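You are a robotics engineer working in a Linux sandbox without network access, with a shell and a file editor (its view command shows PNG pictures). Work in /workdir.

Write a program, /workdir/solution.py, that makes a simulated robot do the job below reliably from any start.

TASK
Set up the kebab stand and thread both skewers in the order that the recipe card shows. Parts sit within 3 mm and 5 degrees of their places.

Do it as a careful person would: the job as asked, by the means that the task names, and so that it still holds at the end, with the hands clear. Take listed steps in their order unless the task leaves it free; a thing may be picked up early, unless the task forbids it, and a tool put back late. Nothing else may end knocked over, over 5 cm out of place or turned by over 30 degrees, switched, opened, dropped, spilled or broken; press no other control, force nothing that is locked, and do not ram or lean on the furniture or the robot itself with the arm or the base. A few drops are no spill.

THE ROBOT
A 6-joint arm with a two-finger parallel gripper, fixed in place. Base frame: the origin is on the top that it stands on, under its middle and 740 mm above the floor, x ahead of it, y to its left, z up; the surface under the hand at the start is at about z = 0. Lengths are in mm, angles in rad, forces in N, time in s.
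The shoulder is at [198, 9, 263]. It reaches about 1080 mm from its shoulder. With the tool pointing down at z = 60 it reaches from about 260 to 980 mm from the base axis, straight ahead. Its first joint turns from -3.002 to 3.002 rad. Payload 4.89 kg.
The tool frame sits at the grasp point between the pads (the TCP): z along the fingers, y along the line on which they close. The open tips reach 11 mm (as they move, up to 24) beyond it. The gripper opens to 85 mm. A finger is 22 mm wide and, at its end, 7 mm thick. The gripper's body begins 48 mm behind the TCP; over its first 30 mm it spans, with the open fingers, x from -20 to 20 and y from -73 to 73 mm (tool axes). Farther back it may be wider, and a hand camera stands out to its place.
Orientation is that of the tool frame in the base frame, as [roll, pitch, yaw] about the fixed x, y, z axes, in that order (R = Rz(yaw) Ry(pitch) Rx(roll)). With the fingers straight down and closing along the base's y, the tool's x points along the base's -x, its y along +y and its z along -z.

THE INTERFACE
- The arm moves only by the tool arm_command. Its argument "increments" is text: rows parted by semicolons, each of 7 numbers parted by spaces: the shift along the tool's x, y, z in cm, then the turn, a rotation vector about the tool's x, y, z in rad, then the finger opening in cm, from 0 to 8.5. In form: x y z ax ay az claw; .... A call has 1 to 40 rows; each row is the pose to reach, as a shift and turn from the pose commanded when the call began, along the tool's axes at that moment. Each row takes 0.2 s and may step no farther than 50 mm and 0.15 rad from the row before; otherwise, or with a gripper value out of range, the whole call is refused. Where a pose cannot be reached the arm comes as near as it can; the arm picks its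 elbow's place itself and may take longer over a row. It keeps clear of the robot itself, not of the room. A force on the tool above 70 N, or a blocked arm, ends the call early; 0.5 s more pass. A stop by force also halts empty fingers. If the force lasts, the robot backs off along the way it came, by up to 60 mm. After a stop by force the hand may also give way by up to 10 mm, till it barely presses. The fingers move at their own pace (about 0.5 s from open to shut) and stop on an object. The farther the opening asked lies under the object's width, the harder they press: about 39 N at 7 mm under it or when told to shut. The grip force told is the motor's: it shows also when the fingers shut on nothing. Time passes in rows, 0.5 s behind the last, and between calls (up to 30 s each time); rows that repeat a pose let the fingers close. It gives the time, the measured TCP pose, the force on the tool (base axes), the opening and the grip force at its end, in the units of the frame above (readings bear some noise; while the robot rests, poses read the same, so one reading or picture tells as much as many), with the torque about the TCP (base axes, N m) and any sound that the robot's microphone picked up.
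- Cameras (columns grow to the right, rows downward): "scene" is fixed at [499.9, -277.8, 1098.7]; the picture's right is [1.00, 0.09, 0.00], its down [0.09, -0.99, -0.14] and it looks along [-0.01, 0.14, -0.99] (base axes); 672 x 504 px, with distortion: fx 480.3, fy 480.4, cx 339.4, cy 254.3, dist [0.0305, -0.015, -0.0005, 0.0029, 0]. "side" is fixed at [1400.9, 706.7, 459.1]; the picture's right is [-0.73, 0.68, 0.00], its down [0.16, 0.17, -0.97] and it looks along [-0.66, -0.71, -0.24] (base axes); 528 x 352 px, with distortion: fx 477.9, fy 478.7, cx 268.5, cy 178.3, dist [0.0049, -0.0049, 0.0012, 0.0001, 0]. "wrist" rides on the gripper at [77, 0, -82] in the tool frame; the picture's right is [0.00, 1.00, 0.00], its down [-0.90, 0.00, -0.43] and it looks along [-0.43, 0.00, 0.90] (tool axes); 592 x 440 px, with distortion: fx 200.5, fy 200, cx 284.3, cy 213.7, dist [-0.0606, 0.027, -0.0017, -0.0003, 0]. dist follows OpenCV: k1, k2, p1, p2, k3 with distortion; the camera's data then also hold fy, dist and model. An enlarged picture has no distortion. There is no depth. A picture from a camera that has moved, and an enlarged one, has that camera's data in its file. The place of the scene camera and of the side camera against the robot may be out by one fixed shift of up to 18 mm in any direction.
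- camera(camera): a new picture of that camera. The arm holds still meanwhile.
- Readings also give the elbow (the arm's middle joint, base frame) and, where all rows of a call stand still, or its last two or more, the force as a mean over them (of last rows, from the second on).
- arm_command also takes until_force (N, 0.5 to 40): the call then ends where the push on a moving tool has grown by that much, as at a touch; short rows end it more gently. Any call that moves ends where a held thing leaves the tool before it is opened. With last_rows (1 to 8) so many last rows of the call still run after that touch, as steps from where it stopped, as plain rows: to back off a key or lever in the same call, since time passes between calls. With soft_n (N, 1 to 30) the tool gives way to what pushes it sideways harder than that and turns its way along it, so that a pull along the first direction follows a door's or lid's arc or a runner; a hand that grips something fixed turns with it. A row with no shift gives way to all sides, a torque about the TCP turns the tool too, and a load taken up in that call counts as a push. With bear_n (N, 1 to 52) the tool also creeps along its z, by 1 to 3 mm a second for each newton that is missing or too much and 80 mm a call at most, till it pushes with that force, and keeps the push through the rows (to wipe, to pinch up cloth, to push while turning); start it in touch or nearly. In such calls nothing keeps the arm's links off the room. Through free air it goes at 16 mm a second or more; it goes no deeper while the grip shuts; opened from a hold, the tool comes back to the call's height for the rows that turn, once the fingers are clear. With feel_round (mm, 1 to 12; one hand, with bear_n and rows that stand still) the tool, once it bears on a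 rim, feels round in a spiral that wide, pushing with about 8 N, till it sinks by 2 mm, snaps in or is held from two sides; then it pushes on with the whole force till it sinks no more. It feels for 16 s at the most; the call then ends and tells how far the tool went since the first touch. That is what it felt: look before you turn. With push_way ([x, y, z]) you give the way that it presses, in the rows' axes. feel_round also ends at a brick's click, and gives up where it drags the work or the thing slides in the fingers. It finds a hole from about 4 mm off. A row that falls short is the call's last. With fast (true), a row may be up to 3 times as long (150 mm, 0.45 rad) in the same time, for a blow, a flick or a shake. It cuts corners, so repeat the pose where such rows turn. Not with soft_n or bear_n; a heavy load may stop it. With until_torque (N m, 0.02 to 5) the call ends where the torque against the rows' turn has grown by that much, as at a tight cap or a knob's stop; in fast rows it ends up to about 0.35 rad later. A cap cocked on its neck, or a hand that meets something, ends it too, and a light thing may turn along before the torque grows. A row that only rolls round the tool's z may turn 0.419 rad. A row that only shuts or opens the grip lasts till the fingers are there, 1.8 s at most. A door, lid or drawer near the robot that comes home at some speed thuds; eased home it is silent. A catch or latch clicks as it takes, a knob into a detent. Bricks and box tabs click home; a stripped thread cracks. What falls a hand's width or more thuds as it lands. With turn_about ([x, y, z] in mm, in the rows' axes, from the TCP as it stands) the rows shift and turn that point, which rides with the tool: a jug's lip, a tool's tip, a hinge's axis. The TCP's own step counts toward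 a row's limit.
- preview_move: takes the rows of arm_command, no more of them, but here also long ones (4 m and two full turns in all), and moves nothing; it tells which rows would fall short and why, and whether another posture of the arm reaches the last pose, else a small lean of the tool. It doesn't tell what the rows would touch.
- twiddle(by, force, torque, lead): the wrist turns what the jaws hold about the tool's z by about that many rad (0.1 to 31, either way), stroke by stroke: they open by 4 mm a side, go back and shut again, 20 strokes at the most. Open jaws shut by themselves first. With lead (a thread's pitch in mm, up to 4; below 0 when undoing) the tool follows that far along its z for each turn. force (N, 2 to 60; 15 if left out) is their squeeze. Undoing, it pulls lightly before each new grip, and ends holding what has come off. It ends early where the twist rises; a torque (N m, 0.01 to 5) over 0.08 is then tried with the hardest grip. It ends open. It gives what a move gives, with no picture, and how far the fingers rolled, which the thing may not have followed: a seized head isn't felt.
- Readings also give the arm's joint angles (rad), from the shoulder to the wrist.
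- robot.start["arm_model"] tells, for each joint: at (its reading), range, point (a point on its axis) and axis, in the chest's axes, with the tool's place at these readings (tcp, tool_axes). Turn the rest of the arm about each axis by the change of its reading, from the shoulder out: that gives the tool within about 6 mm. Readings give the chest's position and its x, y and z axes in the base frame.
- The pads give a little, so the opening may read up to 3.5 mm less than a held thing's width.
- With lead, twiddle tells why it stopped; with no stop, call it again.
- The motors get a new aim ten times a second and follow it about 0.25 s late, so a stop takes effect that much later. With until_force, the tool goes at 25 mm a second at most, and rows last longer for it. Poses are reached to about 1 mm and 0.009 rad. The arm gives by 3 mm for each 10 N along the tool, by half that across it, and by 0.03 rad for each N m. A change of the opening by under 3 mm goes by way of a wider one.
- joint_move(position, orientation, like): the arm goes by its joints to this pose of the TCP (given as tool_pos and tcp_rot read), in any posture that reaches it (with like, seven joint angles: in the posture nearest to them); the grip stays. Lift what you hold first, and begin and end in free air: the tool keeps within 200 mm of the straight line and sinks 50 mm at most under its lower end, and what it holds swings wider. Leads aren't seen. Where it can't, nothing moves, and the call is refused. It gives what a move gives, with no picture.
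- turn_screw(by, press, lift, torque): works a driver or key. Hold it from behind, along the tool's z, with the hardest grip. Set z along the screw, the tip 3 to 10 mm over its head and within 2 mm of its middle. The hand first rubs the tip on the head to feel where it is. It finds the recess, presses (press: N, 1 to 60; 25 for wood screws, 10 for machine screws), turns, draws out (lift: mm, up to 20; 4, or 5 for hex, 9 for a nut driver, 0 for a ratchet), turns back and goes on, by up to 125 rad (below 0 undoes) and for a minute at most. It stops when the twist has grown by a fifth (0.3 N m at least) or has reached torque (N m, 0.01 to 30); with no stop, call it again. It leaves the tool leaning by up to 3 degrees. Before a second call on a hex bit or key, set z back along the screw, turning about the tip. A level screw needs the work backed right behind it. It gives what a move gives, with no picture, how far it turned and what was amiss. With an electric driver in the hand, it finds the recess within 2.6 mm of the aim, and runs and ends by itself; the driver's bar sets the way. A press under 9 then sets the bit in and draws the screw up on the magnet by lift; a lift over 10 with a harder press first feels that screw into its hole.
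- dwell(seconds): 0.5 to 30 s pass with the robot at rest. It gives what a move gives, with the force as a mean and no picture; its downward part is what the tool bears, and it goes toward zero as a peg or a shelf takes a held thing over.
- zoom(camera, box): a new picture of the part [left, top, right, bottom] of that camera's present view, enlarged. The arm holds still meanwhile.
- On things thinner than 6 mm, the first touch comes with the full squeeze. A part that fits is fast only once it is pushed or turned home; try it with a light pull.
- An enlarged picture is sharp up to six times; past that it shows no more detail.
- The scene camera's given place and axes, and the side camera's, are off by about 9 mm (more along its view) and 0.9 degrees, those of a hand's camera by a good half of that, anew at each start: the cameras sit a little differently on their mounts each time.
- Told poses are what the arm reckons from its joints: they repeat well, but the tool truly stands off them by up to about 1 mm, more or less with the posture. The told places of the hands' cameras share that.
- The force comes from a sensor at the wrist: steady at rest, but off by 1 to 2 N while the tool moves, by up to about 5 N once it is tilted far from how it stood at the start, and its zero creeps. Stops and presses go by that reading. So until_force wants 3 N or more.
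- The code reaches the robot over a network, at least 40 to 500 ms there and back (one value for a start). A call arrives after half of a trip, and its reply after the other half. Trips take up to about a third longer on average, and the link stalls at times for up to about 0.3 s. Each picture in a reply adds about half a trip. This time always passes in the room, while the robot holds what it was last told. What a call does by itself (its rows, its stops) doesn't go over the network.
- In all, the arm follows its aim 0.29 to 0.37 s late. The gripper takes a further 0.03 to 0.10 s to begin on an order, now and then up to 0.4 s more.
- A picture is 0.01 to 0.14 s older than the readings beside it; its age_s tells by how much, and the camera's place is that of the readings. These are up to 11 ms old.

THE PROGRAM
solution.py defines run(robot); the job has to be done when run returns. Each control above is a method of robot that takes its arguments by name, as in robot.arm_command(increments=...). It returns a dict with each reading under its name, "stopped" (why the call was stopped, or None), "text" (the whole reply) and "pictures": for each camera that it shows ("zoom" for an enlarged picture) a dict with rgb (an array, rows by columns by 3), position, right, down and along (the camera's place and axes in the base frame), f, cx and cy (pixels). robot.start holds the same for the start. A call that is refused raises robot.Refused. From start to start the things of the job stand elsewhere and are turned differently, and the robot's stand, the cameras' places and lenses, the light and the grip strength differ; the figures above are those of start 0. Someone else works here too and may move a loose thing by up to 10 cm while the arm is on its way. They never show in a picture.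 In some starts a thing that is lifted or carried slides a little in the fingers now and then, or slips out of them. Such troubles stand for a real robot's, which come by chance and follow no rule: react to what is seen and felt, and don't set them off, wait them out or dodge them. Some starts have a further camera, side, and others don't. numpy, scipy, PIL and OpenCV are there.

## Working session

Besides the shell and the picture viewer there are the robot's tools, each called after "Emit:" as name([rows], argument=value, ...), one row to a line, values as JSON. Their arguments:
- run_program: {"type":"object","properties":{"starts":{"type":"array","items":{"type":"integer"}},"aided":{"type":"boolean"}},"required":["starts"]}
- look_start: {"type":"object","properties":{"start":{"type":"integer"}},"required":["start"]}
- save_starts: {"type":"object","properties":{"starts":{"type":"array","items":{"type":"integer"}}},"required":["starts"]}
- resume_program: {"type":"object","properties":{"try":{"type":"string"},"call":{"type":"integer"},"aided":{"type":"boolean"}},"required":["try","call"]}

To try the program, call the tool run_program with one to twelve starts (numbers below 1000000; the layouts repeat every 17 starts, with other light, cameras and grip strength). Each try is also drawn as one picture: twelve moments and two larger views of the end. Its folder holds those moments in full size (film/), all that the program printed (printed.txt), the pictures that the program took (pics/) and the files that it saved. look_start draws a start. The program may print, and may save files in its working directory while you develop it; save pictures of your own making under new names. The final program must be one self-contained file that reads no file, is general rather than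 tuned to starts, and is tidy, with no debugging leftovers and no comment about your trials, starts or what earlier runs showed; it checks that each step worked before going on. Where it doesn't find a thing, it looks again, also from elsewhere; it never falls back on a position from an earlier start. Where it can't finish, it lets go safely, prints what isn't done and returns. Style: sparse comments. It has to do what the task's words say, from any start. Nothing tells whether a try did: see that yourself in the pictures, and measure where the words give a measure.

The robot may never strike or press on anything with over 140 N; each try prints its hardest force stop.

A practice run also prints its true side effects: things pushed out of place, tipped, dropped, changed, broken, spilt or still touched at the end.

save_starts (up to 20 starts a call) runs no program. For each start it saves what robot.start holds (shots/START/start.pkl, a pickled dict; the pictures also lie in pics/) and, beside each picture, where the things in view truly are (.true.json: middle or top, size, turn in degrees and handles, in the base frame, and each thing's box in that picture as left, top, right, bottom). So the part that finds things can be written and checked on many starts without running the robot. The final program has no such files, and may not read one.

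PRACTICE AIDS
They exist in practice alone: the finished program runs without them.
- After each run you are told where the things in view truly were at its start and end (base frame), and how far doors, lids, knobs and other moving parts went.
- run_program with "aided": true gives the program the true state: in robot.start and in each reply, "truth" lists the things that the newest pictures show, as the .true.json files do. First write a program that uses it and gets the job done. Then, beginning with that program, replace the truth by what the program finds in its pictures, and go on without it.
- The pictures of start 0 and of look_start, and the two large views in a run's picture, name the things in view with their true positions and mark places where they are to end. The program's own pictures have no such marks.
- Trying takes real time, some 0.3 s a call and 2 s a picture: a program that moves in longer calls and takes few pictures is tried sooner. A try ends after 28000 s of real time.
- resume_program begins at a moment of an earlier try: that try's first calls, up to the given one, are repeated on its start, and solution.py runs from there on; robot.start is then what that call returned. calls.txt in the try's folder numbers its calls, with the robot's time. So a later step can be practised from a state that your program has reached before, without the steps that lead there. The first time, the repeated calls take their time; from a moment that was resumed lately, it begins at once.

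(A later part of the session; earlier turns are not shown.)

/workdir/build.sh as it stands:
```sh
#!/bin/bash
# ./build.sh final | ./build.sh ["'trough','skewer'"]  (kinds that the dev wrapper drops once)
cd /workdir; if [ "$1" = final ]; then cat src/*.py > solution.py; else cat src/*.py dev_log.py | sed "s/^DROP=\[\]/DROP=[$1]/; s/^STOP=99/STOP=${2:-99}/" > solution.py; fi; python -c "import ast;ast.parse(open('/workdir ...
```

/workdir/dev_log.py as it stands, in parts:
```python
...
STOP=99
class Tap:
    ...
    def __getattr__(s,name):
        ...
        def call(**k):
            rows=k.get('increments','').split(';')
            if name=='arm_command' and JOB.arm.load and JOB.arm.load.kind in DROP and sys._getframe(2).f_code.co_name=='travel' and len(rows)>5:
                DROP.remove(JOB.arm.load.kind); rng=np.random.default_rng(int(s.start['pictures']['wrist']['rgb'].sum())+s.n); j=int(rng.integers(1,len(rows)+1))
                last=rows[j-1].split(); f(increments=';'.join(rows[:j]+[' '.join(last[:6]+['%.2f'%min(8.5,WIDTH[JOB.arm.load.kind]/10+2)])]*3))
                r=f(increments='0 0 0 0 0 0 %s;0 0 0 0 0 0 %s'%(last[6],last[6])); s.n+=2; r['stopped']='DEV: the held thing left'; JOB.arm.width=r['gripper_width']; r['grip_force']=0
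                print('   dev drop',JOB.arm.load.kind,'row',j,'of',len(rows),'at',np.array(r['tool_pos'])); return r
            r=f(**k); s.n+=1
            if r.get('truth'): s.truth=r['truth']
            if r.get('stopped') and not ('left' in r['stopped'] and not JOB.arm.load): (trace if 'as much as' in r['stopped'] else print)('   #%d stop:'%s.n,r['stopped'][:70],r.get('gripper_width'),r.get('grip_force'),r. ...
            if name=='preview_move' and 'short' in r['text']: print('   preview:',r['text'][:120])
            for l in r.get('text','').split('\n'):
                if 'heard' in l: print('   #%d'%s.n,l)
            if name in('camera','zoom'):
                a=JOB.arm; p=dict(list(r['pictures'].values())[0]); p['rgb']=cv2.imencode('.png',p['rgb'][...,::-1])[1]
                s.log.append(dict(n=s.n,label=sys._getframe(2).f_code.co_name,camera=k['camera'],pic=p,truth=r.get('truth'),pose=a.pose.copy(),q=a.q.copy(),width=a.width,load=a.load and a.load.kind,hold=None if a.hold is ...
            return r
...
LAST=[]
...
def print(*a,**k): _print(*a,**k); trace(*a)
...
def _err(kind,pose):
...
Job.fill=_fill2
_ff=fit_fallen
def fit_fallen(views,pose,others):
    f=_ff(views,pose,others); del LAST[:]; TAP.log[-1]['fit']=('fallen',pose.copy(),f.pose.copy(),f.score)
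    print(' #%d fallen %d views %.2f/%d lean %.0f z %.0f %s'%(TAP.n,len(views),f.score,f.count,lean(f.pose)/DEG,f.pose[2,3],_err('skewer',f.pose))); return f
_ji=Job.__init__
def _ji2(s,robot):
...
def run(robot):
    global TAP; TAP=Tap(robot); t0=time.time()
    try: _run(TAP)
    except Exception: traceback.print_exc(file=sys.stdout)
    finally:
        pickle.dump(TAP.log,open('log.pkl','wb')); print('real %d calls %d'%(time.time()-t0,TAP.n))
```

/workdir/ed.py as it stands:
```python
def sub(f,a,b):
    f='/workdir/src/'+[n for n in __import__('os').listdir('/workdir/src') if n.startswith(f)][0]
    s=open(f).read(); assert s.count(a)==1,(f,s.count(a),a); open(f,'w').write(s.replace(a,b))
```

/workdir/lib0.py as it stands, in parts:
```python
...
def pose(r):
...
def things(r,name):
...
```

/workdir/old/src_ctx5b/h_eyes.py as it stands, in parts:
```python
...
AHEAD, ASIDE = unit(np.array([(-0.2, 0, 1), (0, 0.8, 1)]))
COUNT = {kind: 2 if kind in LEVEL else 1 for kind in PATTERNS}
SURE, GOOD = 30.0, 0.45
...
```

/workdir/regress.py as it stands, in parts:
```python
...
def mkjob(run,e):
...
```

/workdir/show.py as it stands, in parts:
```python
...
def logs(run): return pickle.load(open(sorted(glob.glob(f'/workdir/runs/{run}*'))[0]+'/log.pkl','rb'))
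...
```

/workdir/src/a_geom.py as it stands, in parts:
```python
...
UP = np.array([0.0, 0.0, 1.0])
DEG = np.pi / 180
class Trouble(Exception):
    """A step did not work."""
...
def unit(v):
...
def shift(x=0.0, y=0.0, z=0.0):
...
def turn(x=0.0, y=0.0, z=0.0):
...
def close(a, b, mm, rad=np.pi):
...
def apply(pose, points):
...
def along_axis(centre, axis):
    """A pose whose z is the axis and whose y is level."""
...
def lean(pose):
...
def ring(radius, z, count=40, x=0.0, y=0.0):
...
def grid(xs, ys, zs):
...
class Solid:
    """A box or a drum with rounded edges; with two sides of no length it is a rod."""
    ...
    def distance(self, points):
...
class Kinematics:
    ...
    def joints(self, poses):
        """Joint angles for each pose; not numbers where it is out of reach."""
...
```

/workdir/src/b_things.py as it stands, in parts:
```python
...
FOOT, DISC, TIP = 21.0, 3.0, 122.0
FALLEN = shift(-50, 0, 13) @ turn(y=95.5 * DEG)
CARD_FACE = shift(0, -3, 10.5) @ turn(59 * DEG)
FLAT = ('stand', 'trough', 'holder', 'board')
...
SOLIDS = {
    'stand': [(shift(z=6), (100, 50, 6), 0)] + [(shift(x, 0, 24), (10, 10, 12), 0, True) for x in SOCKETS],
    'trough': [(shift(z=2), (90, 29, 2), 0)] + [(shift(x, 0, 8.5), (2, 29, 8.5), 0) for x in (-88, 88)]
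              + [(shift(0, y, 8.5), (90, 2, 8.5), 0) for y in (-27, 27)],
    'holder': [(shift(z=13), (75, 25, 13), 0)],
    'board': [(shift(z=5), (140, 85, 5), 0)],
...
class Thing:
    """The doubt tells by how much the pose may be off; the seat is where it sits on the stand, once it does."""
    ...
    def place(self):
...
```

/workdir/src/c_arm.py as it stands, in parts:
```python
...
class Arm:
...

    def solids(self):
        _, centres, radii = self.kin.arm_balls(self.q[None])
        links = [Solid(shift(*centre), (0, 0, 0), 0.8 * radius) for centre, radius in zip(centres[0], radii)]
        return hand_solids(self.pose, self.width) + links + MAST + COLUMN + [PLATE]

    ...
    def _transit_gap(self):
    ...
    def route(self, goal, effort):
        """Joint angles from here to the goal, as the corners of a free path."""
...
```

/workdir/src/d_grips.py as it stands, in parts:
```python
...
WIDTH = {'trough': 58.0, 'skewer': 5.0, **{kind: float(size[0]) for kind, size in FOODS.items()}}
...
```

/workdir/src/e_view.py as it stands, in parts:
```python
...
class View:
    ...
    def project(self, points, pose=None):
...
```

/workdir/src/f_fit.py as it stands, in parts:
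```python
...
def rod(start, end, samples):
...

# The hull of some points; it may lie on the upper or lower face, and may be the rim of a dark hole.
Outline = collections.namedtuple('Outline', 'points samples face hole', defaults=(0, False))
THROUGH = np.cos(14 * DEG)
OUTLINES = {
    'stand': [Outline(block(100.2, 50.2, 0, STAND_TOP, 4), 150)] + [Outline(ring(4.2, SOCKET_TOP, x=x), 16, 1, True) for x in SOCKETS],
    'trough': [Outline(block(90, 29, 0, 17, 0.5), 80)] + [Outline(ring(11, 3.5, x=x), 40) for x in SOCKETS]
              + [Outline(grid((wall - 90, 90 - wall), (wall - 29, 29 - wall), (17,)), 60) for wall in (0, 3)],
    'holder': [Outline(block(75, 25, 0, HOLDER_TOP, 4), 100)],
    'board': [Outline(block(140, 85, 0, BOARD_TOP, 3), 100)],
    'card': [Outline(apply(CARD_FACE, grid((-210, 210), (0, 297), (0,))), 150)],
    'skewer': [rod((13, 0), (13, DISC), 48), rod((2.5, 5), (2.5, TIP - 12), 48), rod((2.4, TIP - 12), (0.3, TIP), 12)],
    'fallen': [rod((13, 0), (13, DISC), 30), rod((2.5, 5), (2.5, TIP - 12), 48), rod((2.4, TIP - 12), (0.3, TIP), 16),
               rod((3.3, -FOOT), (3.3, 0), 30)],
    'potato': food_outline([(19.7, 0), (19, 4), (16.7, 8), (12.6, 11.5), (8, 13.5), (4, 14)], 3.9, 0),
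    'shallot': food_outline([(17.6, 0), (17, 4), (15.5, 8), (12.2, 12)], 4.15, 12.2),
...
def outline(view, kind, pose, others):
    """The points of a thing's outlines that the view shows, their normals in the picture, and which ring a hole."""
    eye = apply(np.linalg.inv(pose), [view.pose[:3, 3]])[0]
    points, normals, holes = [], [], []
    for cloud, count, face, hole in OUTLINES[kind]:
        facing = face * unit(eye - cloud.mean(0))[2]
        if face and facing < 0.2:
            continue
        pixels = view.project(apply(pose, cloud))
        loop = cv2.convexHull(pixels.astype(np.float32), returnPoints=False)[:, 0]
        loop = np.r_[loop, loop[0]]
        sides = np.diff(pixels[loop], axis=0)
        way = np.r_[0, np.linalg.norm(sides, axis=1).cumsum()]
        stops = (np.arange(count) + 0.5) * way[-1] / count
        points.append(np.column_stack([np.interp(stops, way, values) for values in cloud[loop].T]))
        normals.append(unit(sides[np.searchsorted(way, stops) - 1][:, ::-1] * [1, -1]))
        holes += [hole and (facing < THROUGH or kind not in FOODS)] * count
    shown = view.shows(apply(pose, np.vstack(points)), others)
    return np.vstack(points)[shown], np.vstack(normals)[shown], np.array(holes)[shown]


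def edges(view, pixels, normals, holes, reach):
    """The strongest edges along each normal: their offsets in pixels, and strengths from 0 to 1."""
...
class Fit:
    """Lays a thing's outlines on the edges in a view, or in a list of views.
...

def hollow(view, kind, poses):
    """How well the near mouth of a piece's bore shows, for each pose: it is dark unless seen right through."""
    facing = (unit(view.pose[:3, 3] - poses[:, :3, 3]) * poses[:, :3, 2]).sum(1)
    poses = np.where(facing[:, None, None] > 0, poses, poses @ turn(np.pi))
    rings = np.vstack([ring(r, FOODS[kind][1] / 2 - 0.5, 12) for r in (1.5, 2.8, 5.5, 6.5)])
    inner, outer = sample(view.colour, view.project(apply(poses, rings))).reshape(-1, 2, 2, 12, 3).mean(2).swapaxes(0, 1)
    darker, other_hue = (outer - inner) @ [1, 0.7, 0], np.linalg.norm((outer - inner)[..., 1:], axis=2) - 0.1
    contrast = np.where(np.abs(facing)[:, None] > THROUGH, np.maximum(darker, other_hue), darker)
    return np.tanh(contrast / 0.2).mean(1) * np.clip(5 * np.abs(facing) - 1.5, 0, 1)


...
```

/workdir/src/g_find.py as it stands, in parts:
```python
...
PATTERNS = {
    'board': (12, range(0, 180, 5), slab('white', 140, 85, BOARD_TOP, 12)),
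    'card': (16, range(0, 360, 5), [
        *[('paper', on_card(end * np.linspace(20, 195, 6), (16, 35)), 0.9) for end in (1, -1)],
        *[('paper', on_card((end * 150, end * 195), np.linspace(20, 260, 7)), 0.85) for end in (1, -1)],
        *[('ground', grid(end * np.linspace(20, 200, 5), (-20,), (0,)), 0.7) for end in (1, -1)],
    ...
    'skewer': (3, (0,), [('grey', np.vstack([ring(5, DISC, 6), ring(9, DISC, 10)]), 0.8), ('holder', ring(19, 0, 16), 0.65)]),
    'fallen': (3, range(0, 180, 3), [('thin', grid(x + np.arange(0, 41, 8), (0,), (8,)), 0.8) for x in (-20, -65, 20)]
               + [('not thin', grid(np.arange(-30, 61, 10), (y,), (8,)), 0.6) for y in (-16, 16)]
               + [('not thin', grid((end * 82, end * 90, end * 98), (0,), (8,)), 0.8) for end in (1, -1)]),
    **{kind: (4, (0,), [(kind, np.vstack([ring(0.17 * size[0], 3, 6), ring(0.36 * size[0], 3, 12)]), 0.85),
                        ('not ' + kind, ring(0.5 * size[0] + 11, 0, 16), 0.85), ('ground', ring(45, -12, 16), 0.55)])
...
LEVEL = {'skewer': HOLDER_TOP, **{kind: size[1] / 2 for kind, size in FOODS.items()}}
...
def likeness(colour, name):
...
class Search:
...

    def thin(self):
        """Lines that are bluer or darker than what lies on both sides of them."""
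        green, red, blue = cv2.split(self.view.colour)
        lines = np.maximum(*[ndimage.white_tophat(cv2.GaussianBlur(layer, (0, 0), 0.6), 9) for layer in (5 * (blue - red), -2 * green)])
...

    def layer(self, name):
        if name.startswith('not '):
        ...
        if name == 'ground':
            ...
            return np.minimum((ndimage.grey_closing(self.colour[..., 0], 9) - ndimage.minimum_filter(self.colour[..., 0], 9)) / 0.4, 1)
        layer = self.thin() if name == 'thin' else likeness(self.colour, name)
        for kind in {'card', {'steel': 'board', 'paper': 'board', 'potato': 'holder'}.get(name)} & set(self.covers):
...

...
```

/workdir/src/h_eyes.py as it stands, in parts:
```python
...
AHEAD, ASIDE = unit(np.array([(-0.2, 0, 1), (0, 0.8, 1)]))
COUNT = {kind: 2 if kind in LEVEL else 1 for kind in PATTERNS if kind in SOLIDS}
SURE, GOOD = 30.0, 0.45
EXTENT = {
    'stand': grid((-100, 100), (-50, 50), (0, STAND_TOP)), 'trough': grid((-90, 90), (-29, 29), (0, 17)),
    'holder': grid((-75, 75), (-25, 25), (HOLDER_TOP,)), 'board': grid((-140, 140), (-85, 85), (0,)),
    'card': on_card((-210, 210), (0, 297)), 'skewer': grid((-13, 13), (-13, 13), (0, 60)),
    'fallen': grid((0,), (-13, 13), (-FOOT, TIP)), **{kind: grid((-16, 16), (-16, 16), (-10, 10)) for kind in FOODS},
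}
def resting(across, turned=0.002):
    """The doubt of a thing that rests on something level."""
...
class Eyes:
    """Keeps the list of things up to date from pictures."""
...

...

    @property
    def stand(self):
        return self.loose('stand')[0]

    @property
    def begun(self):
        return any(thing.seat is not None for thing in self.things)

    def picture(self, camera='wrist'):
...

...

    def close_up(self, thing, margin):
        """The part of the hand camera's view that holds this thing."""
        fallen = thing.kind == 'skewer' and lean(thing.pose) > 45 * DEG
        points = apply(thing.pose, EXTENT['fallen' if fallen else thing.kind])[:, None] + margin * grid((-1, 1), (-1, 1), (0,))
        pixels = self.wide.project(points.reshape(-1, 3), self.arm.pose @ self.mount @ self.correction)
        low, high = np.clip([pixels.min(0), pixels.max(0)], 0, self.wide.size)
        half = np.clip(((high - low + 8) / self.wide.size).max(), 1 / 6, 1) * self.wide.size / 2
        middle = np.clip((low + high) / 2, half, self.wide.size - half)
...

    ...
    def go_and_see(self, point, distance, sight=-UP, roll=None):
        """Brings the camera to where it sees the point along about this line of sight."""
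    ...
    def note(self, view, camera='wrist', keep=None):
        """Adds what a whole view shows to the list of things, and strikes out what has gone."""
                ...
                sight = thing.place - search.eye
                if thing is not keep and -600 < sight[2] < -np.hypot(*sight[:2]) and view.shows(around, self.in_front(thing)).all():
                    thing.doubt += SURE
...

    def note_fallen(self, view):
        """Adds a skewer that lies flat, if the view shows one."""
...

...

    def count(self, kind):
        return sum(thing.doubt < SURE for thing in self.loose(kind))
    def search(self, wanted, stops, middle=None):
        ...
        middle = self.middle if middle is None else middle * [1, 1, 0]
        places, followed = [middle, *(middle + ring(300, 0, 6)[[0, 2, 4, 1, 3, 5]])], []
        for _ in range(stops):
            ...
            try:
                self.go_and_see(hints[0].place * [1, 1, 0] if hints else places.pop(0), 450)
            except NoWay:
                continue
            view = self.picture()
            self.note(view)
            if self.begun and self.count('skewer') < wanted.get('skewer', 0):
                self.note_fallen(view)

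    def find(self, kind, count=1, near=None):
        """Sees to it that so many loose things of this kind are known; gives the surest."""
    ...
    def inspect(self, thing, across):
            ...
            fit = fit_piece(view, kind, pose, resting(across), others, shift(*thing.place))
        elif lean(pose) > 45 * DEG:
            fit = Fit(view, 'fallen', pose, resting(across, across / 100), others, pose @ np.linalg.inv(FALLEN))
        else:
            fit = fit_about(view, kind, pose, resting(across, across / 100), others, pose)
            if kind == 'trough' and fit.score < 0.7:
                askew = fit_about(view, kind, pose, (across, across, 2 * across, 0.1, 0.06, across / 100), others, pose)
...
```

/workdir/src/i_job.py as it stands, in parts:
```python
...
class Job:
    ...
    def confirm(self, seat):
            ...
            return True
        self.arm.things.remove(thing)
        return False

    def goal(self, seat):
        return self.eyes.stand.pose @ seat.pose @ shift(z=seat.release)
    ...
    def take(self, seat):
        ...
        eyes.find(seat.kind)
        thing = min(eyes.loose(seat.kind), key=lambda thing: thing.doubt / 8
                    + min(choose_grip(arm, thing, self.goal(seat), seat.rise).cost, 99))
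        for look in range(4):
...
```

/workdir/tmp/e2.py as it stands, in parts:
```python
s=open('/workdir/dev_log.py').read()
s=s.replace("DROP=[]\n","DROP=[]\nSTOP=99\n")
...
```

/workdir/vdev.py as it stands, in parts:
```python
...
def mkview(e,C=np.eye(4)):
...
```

```bash
cd /workdir && cat > tmp/t31.py <<'E'
import sys; sys.path.insert(0,'/workdir')
from regress import *
run='024_start3'; e=[e for e in logs(run) if e['n']==67][0]; job=mkjob(run,e); arm,eyes=job.arm,job.eyes
print([(t.kind,t.place.round(),t.doubt) for t in arm.things]); print(arm.q,arm.pose[:3,3])
def travel(goal,effort=0):
    gap=arm._transit_gap(); q=arm.kin.joints(goal); print('goal',goal[:3,3],q,gap(np.vstack([arm.q,q])))
    arm.route(goal,effort); print('ok')
arm.travel=travel
th=[t for t in arm.things if t.kind=='skewer' and t.seat is not None][-1]
for side in (1,-1):
    try: eyes.go_and_see(th.place,300,eyes.stand.pose[:3,:3]@unit(np.array([0,side,-1.0])))
    except NoWay as x: print(x)
E
python tmp/t31.py; sed -n 64,80p runs/024_start3/calls.txt
```

```text
[('board', array([ 585., -429.,    0.]), np.float64(14.609093471575504)), ('card', array([ 374., -490.,    1.]), 4.0), ('stand', array([ 343., -308.,    0.]), 1.0), ('potato', array([ 740., -301.,   14.]), np.float64(11.227211398615488)), ('potato', array([ 531., -285.,   14.]), np.float64(7.1910151803277635)), ('shallot', array([ 396., -172.,   12.]), np.float64(4.611844217329763)), ('shallot', array([ 424., -431.,   12.]), np.float64(5.259867632220789)), ('zucchini', array([478., -83.,  10.]), np.float64(5.337278234479412)), ('zucchini', array([ 797., -341.,   10.]), np.float64(13.895196930658901)), ('tomato', array([ 600., -541.,   14.]), np.float64(16.020355740031178)), ('tomato', array([ 553., -632.,   14.]), np.float64(15.85088375952609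)), ('holder', array([249.,   8.,   0.]), np.float64(9.37987518802425)), ('skewer', array([260.,  46.,  26.]), np.float64(6.122386655161412)), ('trough', array([ 343., -308.,   12.]), 0.0), ('skewer', array([ 378., -344.,   36.]), 0.0)]
[-1.27  0.14  1.92  1.89  1.38 -1.64] [ 368.46 -386.24  245.8 ]
goal [ 462.53 -307.1   228.5 ] [[-0.69  0.29  1.86  1.95  2.06  1.45]] [64.64 83.18]
ok
goal [ 368.04 -385.52  245.39] [[-1.27  0.14  1.93  1.89  1.38 -1.64]] [64.64 64.25]
ok
64 126.4 s arm_command
65 126.6 s zoom
66 132.2 s arm_command
67 132.4 s zoom
68 136.5 s arm_command
69 136.7 s camera
70 139.8 s arm_command
71 140.1 s camera
72 141.1 s zoom
73 141.5 s zoom
74 144.8 s arm_command
75 145.0 s zoom
76 150.7 s arm_command
77 150.9 s zoom
78 154.9 s arm_command
79 155.2 s camera
80 158.6 s arm_command
```

```bash
cd /workdir && cat > tmp/e1.py <<'E'
import sys; sys.path.insert(0,'/workdir')
from ed import sub
import re
def cut(f,a,b,new=''):
    import os
    f='/workdir/src/'+[n for n in os.listdir('/workdir/src') if n.startswith(f)][0]
    s=open(f).read(); assert s.count(a)==1,(a,s.count(a)); i=s.index(a); j=s.index(b,i+1); open(f,'w').write(s[:i]+new+s[j:])
sub('b',"FALLEN = shift(-50, 0, 13) @ turn(y=95.5 * DEG)\n","")
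cut('f',"def fit_fallen(","def hollow(")
cut('f',"    'skewer': [rod(","    'potato': food","""    'skewer': [rod((13, 0), (13, DISC), 48), rod((2.5, 5), (2.5, TIP - 12), 48), rod((2.4, TIP - 12), (0.3, TIP), 12),
               rod((3.3, -FOOT), (3.3, 0), 24)._replace(face=-1, least=-0.6)],
""")
sub('f',"""# The hull of some points; it may lie on the upper or lower face, and may be the rim of a dark hole.
Outline = collections.namedtuple('Outline', 'points samples face hole', defaults=(0, False))""",
"""# The hull of some points. It may be the rim of a dark hole, and may show only while the thing's upper or
# lower face is turned at least so far toward the camera.
Outline = collections.namedtuple('Outline', 'points samples face hole least', defaults=(0, False, 0.2))""")
sub('f',"for cloud, count, face, hole in OUTLINES","for cloud, count, face, hole, least in OUTLINES")
sub('f',"if face and facing < 0.2:","if face and facing < least:")
cut('g',"    'fallen': (3,","    **{kind: (4,")
cut('g',"    def thin(self):","    def layer(")
sub('g',"self.thin() if name == 'thin' else likeness(self.colour, name)","likeness(self.colour, name)")
open('src/g_stray.py','w').write('''

# ---------------------------------------------------------------- finding a skewer that has fallen

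def on_edges(view, pixels, normals):
    """How well an edge runs through each pixel, from 0 to 1."""
    normals = np.broadcast_to(normals, pixels.shape).reshape(-1, 2)
    offsets, strengths = edges(view, pixels.reshape(-1, 2), normals, np.zeros(len(normals), bool), 2)
    return (strengths * np.exp(-0.5 * (offsets / 1.5) ** 2)).max(1).reshape(pixels.shape[:-1])


def on_strips(view, pixels, far):
    """How well each row of pixels runs between two edges that are as far apart as a rod's."""
    normals = unit(pixels[:, -1:] - pixels[:, :1])[..., ::-1] * [1, -1]
    return np.sqrt(np.prod([on_edges(view, pixels + side * view.f / far * normals, normals) for side in (2.5, -2.5)], 0))


def strips(view, far):
    """The middle lines of narrow strips in a view, each as two rays."""
    green, red, blue = cv2.split(view.colour)
    layers = [np.clip(128 + gain * (layer - np.median(layer)), 0, 255) for gain, layer in ((90, green), (200, blue - red))]
    found = [cv2.createLineSegmentDetector().detect(layer.astype(np.uint8))[0] for layer in layers]
    ends = np.vstack([np.zeros((1, 1, 4))] + [lines for lines in found if lines is not None]).reshape(-1, 2, 2)
    ends = ends[np.argsort(-np.linalg.norm(ends[:, 1] - ends[:, 0], axis=1))[:250]]
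    across = unit(ends[:, 1:] - ends[:, :1])[..., ::-1] * [1, -1] * 2.5 * view.f / far
    ends = np.vstack([ends + across, ends - across])
    ends = ends[np.argsort(-on_strips(view, np.linspace(ends[:, 0], ends[:, 1], 8, axis=1), far).mean(1))[:100]]
    return np.dstack([(ends - view.centre) / view.f, np.ones(ends.shape[:2])]) @ view.pose[:3, :3].T


def rod_lines(views, middle, solids):
    """Poses in the middle of what looks like a free rod in all views, the likeliest first."""
    def support(points):
        free = np.min([points[..., 2]] + [solid.distance(points) for solid in solids], 0) > 1
        return free * np.mean([on_strips(view, view.project(points), np.linalg.norm(points - view.pose[:3, 3], axis=2)[..., None])
                               for view in views], 0)

    seen, ends = [(view.pose[:3, 3], strips(view, np.linalg.norm(view.pose[:3, 3] - middle))) for view in views], []
    for (eye, rays), (other_eye, other_rays) in itertools.combinations(seen, 2):
        planes = np.cross(other_rays[:, 0], other_rays[:, 1])
        far = (planes @ (other_eye - eye))[:, None, None] / (np.einsum('pk,sek->pse', planes, rays) + 1e-12)
        ends.append((eye + far[..., None] * rays).reshape(-1, 2, 3))
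    ends = np.vstack(ends)
    ends = ends[(np.abs(ends - middle - 80 * UP) < [250, 250, 80]).all((1, 2))]
    ends = ends[np.linalg.norm(ends[:, 1] - ends[:, 0], axis=1) < TIP + FOOT]
    if not len(ends):
        return []
    ends = ends[np.argsort(-support(np.linspace(ends[:, 0], ends[:, 1], 4, axis=1)).mean(1))[:300]]
    axes = unit(ends[:, 1] - ends[:, 0])
    points = ends.mean(1)[:, None] + np.arange(-128, 129, 4)[:, None] * axes[:, None]
    windows = ndimage.uniform_filter1d(support(points), 35, mode='constant')
    lines = []
    for k in np.argsort(-windows.max(1)):
        pose = along_axis(points[k, windows[k].argmax()], axes[k])
        if all(np.abs(apply(np.linalg.inv(other) @ pose, [-50 * UP, 50 * UP])[:, :2]).max() > 4 for other in lines):
            lines.append(pose)
    return lines


def fit_along(views, pose, others):
    """The best fit of a skewer along the pose's z, either way round."""
    pivots = [pose @ turn(flip) @ shift(z=along) for flip in (0, np.pi) for along in range(-32, 33, 8)]
    fits = [Fit(views, 'skewer', pivot @ shift(z=(FOOT - TIP) / 2), (1.5, 1.5, 3, 0.02, 0.02, 0.001), others, pivot)
            for pivot in pivots]
    return max(fits, key=lambda fit: fit.score)
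''')
cut('h',"    def note_fallen(","    def count(",'''    def note_fallen(self, middle):
        """Looks from three sides for a skewer that lies or leans about this place."""
        views, middle = [], middle * [1, 1, 0]
        for sight in unit(ring(0.45, -1, 3)):
            try:
                self.go_and_see(middle, 380, sight)
            except NoWay:
                continue
            views.append(self.zoom(middle + ring(150, 20, 8)))
        known = [thing for thing in self.things if thing.doubt < SURE]
        solids = [solid for thing in known for solid in thing.solids()]
        others = [solid for thing in known if thing.kind != 'trough' and thing.kind in WIDTH for solid in thing.solids()]
        for pose in rod_lines(views, middle, solids)[:8] if len(views) > 1 else ():
            fit = fit_along(views, pose, others)
            if fit.score > 0.6 and not any(close(fit.pose, thing.pose, 10 + thing.doubt) for thing in known if thing.kind == 'skewer'):
                return self.things.append(Thing('skewer', fit.pose, 2.0))

''')
cut('h',"    def close_up(","        pixels = self.wide.project",'''    def close_up(self, thing, margin):
        extent = grid((-13, 13), (-13, 13), (-FOOT, TIP)) if thing.fallen else EXTENT[thing.kind]
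        return self.zoom(apply(thing.pose, extent)[:, None] + margin * grid((-1, 1), (-1, 1), (0,)))

    def zoom(self, points):
        """The part of the hand camera's view that holds these points."""
''')
sub('h',"    'fallen': grid((0,), (-13, 13), (-FOOT, TIP)), **{kind","    **{kind")
sub('h',"COUNT = {kind: 2 if kind in LEVEL else 1 for kind in PATTERNS if kind in SOLIDS}","COUNT = {kind: 2 if kind in LEVEL else 1 for kind in PATTERNS}")
sub('h',"""            try:
                self.go_and_see(hints[0].place * [1, 1, 0] if hints else places.pop(0), 450)
            except NoWay:
                continue
            view = self.picture()
            self.note(view)
            if self.begun and self.count('skewer') < wanted.get('skewer', 0):
                self.note_fallen(view)
""","""            place = hints[0].place * [1, 1, 0] if hints else places.pop(0)
            try:
                self.go_and_see(place, 450)
            except NoWay:
                continue
            self.note(self.picture())
            if self.begun and self.count('skewer') < wanted.get('skewer', 0):
                self.note_fallen(place)
""")
sub('h',"ring(300, 0, 6)[[0","ring(240, 0, 6)[[0")
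sub('h',"if thing is not keep and -600 <","if thing is not keep and not thing.fallen and -600 <")
cut('h',"        elif lean(pose) > 45 * DEG:","        else:\n            fit = fit_about","""        elif thing.fallen:
            fit = Fit(view, kind, pose, resting(across, across / 100), others, shift(*apply(pose, [50 * UP])[0]))
""")
sub('b',"""    def solids(self):
        return [Solid(self.pose""","""    @property
    def fallen(self):
        return self.kind == 'skewer' and lean(self.pose) > 6 * DEG

    def solids(self):
        return [Solid(self.pose""")
sub('i',"key=lambda thing: thing.doubt / 8\n","key=lambda thing: thing.doubt / 8 - 50 * thing.fallen\n")
sub('i',"""                arm.things.remove(thing)
                raise Trouble('it is not where it was')""","""                arm.things.remove(thing)
                if thing.kind == 'skewer':
                    eyes.note_fallen(thing.place)
                raise Trouble('it is not where it was')""")
s=open('/workdir/dev_log.py').read()
i=s.index("_ff=fit_fallen"); j=s.index("_ji=Job.__init__")
s=s[:i]+"""_ff=fit_along
def fit_along(views,pose,others):
    f=_ff(views,pose,others); del LAST[:]
    (print if f.score>0.5 else trace)(' #%d fallen %d views %.2f/%d lean %.0f z %.0f %s'%(TAP.n,len(views),f.score,f.count,lean(f.pose)/DEG,f.pose[2,3],_err('skewer',f.pose))); return f
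_nf=Eyes.note_fallen
def _nf2(s,m):
    TAP.log[-1]['middle']=m.copy(); _nf(s,m)
    if STOP==2.5: raise KeyboardInterrupt
Eyes.note_fallen=_nf2
"""+s[j:]
s=s.replace("    except Exception: traceback","    except KeyboardInterrupt: pass\n    except Exception: traceback")
s=s.replace("label=sys._getframe(2).f_code.co_name","label=sys._getframe(2+(sys._getframe(2).f_code.co_name=='close_up')).f_code.co_name")
open('/workdir/dev_log.py','w').write(s)
E
python tmp/e1.py && cat >> ed.py <<'E'
def cut(f,a,b,new=''):
    f='/workdir/src/'+[n for n in __import__('os').listdir('/workdir/src') if n.startswith(f)][0]
    s=open(f).read(); assert s.count(a)==1,(a,s.count(a)); i=s.index(a); j=s.index(b,i+1); open(f,'w').write(s[:i]+new+s[j:])
E
mv src/g_stray.py src/gs_stray.py; sed -i "s/n.startswith(f)/n.startswith(f+'_')/" ed.py; cat devlib.py | head -20; ./build.sh "'skewer'" 2.5; cat > tmp/t32.py <<'E'
import sys; sys.path.insert(0,'/workdir')
from regress import *
run='024_start3'
for ns in ((238,240,242),(275,277,279)):
    E=[e for e in logs(run) if e['n'] in ns]; V=[mkview(e,e['C']) for e in E]; job=mkjob(run,E[0])
    known=[t for t in job.arm.things if t.doubt<SURE]; solids=[s for t in known for s in t.solids()]
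    others=[s for t in known if t.kind!='trough' and t.kind in WIDTH for s in t.solids()]
    t0=time.time(); L=rod_lines(V,np.array([330,-330,0.]),solids); print(len(L),time.time()-t0)
    tr=[t for t in E[0]['truth'] if 'steel' in t['name'] and t['tilt']>10][0]
    for P in L[:8]:
        f=fit_along(V,P,others); print('  %.2f'%f.score,np.array(tr['centre'])-(f.pose@[0,0,50.5,1])[:3],tr['tilt'],round(lean(f.pose)/DEG),'%.1f'%(time.time()-t0))
E
python tmp/t32.py
```

```text
import numpy as np, glob
from tools import *
KIND={'iron kebab stand':'stand','drip trough':'trough','steel skewer':'skewer','baby potato':'potato','shallot chunk':'shallot','zucchini round':'zucchini','cherry tomato':'tomato','skewer holder':'holder','kebab recipe card':'card','white prep board':'board'}
def load(*mods):
    g={}
    for f in sorted(glob.glob('/workdir/src/*.py')):
        if f.split('/')[-1][0] in mods: exec(compile(open(f).read(),f,'exec'),g)
    return g
def true_pose(g,t):
    k=KIND[t['name']]; c=np.array(t['centre'],float); shift,turn=g['shift'],g['turn']; yaw=np.radians(t['yaw'])
    if k in('stand','trough'): return k,shift(c[0],c[1],t['foot_top_z'][0])@turn(z=yaw)
    if k=='holder': return k,shift(c[0],c[1],0)@turn(z=yaw+np.pi/2)
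    if k=='board': return k,shift(c[0],c[1],0)@turn(z=yaw+(np.pi/2 if t['size'][0]<t['size'][1] else 0))
    if k=='card': return k,shift(c[0],c[1],0)@turn(z=yaw)@shift(0,-96.5,0)
    if k=='skewer': return k,shift(c[0],c[1],c[2]-50.5)
    return k,shift(*c)
def layout(g,i):
    out=[]
    for j in range(i%17,200,17):
        for t in truth(j):
1676 solution.py
67 1.0200343132019043
  0.54 [ 1.75 -0.02 -0.63] 92 92 1.9
  0.54 [ 1.74 -0.03 -0.59] 92 92 2.7
  0.54 [ 1.74 -0.04 -0.46] 92 92 3.4
  0.46 [ 0.61 -1.36  0.63] 92 88 4.2
  0.40 [ 4.72  3.45 -3.52] 92 100 5.1
  0.41 [4.28 1.81 0.49] 92 101 5.9
  0.45 [-0.93 -3.19  2.19] 92 84 6.7
  0.41 [ 4.5   2.77 -1.96] 92 99 7.6
132 0.9758524894714355
  0.45 [ 3.6   3.01 -8.6 ] 92 116 1.9
  0.45 [34.04 26.11 11.98] 92 60 2.7
  0.47 [27.08 20.18 10.83] 92 59 3.5
  0.43 [28.86 23.01  4.15] 92 61 4.4
  0.57 [ 1.5  -0.65  1.1 ] 92 93 5.2
  0.59 [ 1.61 -0.18 -1.19] 92 92 6.1
  0.43 [41.09 32.71 10.14] 92 57 6.9
  0.42 [  6.3    6.74 -16.7 ] 92 116 7.7
```

Emit:
run_program(starts=[1,3], aided=true)

```text
start 1: the program ran to its end; ended at 153 s after 81 calls; force stops 0; side effects: none; picture: runs/025_start1/film.png
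truly, at the start (base frame, mm): iron kebab stand middle [338.0, -308.0, 18.0], turned -91.0 degrees; drip trough middle [218.0, -257.0, 9.0], turned -106.0 degrees; steel skewer middle [98.0, -374.0, 77.0], turned -168.0 degrees; baby potato middle [727.0, -106.0, 14.0], turned 36.0 degrees; shallot chunk middle [762.0, -412.0, 12.0], turned 123.0 degrees; zucchini round middle [687.0, -417.0, 20.0], turned -16.0 degrees; cherry tomato middle [438.0, -397.0, 14.0], turned 170.0 degrees; steel skewer middle [115.0, -452.0, 77.0], turned -168.0 degrees; baby potato middle [611.0, -411.0, 24.0], turned 16.0 degrees; shallot chunk middle [637.0, -266.0, 22.0], turned 125.0 degrees; zucchini round middle [460.0, -169.0, 10.0], turned 6.0 degrees; cherry tomato middle [539.0, -236.0, 24.0], turned 88.0 degrees; kebab recipe card middle [414.0, -577.0, 133.0], turned -180.0 degrees; skewer holder middle [107.0, -413.0, 13.0], turned -168.0 degrees
truly, at the end (base frame, mm): iron kebab stand middle [338.0, -308.0, 18.0], turned -91.0 degrees; drip trough middle [338.0, -309.0, 21.0], turned -91.0 degrees; steel skewer middle [98.0, -374.0, 77.0], turned -167.0 degrees; baby potato middle [727.0, -106.0, 14.0], turned 36.0 degrees; shallot chunk middle [762.0, -412.0, 12.0], turned 123.0 degrees; zucchini round middle [687.0, -417.0, 20.0], turned -16.0 degrees; cherry tomato middle [438.0, -397.0, 14.0], turned 170.0 degrees; steel skewer middle [188.0, -438.0, 72.0], turned -126.0 degrees; baby potato middle [611.0, -411.0, 24.0], turned 16.0 degrees; shallot chunk middle [637.0, -266.0, 22.0], turned 125.0 degrees; zucchini round middle [460.0, -169.0, 10.0], turned 6.0 degrees; cherry tomato middle [539.0, -236.0, 24.0], turned 88.0 degrees; kebab recipe card middle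 [414.0, -577.0, 133.0], turned -180.0 degrees; skewer holder middle [107.0, -413.0, 13.0], turned -167.0 degrees
 #51 inspect_load skewer FAIL 0.39/67 moved [-0.   0.2 -1.1] lean 0 err [  2.1   1.9 -47.4] tilt 0 grip 4.1 16.9N
skewer: it did not come up with the fingers
   dev drop skewer row 3 of 9 at [ 188.  -437.   209.5]
skewer: it slipped from the fingers
 #81 fallen 3 views 0.72/324 lean 0 z 22 err [ 1.4 -0.2 -0.7] tilt 0
real 149 calls 81

start 3: the program ran to its end; ended at 131 s after 65 calls; force stops 0; side effects: none; picture: runs/025_start3/film.png
truly, at the start (base frame, mm): iron kebab stand middle [345.0, -308.0, 18.0], turned -47.0 degrees; drip trough middle [321.0, -105.0, 9.0], turned -144.0 degrees; steel skewer middle [261.0, 47.0, 77.0], turned 164.0 degrees; baby potato middle [532.0, -288.0, 14.0], turned -8.0 degrees; shallot chunk middle [400.0, -171.0, 12.0], turned 148.0 degrees; zucchini round middle [797.0, -346.0, 10.0], turned 149.0 degrees; cherry tomato middle [597.0, -540.0, 24.0], turned 66.0 degrees; steel skewer middle [239.0, -30.0, 77.0], turned 164.0 degrees; baby potato middle [741.0, -305.0, 14.0], turned -160.0 degrees; shallot chunk middle [425.0, -432.0, 12.0], turned 23.0 degrees; zucchini round middle [479.0, -85.0, 10.0], turned -121.0 degrees; cherry tomato middle [553.0, -633.0, 14.0], turned -152.0 degrees; kebab recipe card middle [310.0, -559.0, 133.0], turned 135.0 degrees
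truly, at the end (base frame, mm): iron kebab stand middle [345.0, -308.0, 18.0], turned -47.0 degrees; drip trough middle [345.0, -308.0, 21.0], turned 133.0 degrees; steel skewer middle [261.0, 47.0, 77.0], turned 164.0 degrees; baby potato middle [532.0, -288.0, 14.0], turned -8.0 degrees; shallot chunk middle [400.0, -171.0, 12.0], turned 148.0 degrees; zucchini round middle [797.0, -346.0, 10.0], turned 149.0 degrees; cherry tomato middle [597.0, -540.0, 24.0], turned 66.0 degrees; steel skewer middle [241.0, -210.0, 8.0], turned 96.0 degrees; baby potato middle [741.0, -305.0, 14.0], turned -160.0 degrees; shallot chunk middle [425.0, -432.0, 12.0], turned 23.0 degrees; zucchini round middle [479.0, -85.0, 10.0], turned -121.0 degrees; cherry tomato middle [553.0, -633.0, 14.0], turned -152.0 degrees; skewer holder middle [250.0, 9.0, 13.0], turned 164.0 degrees
   dev drop skewer row 5 of 12 at [ 310.  -164.1  172.8]
skewer: it slipped from the fingers
 #65 fallen 3 views 0.60/396 lean 97 z 14 err [ 1.3  0.9 -0.5] tilt 95
real 131 calls 65
```

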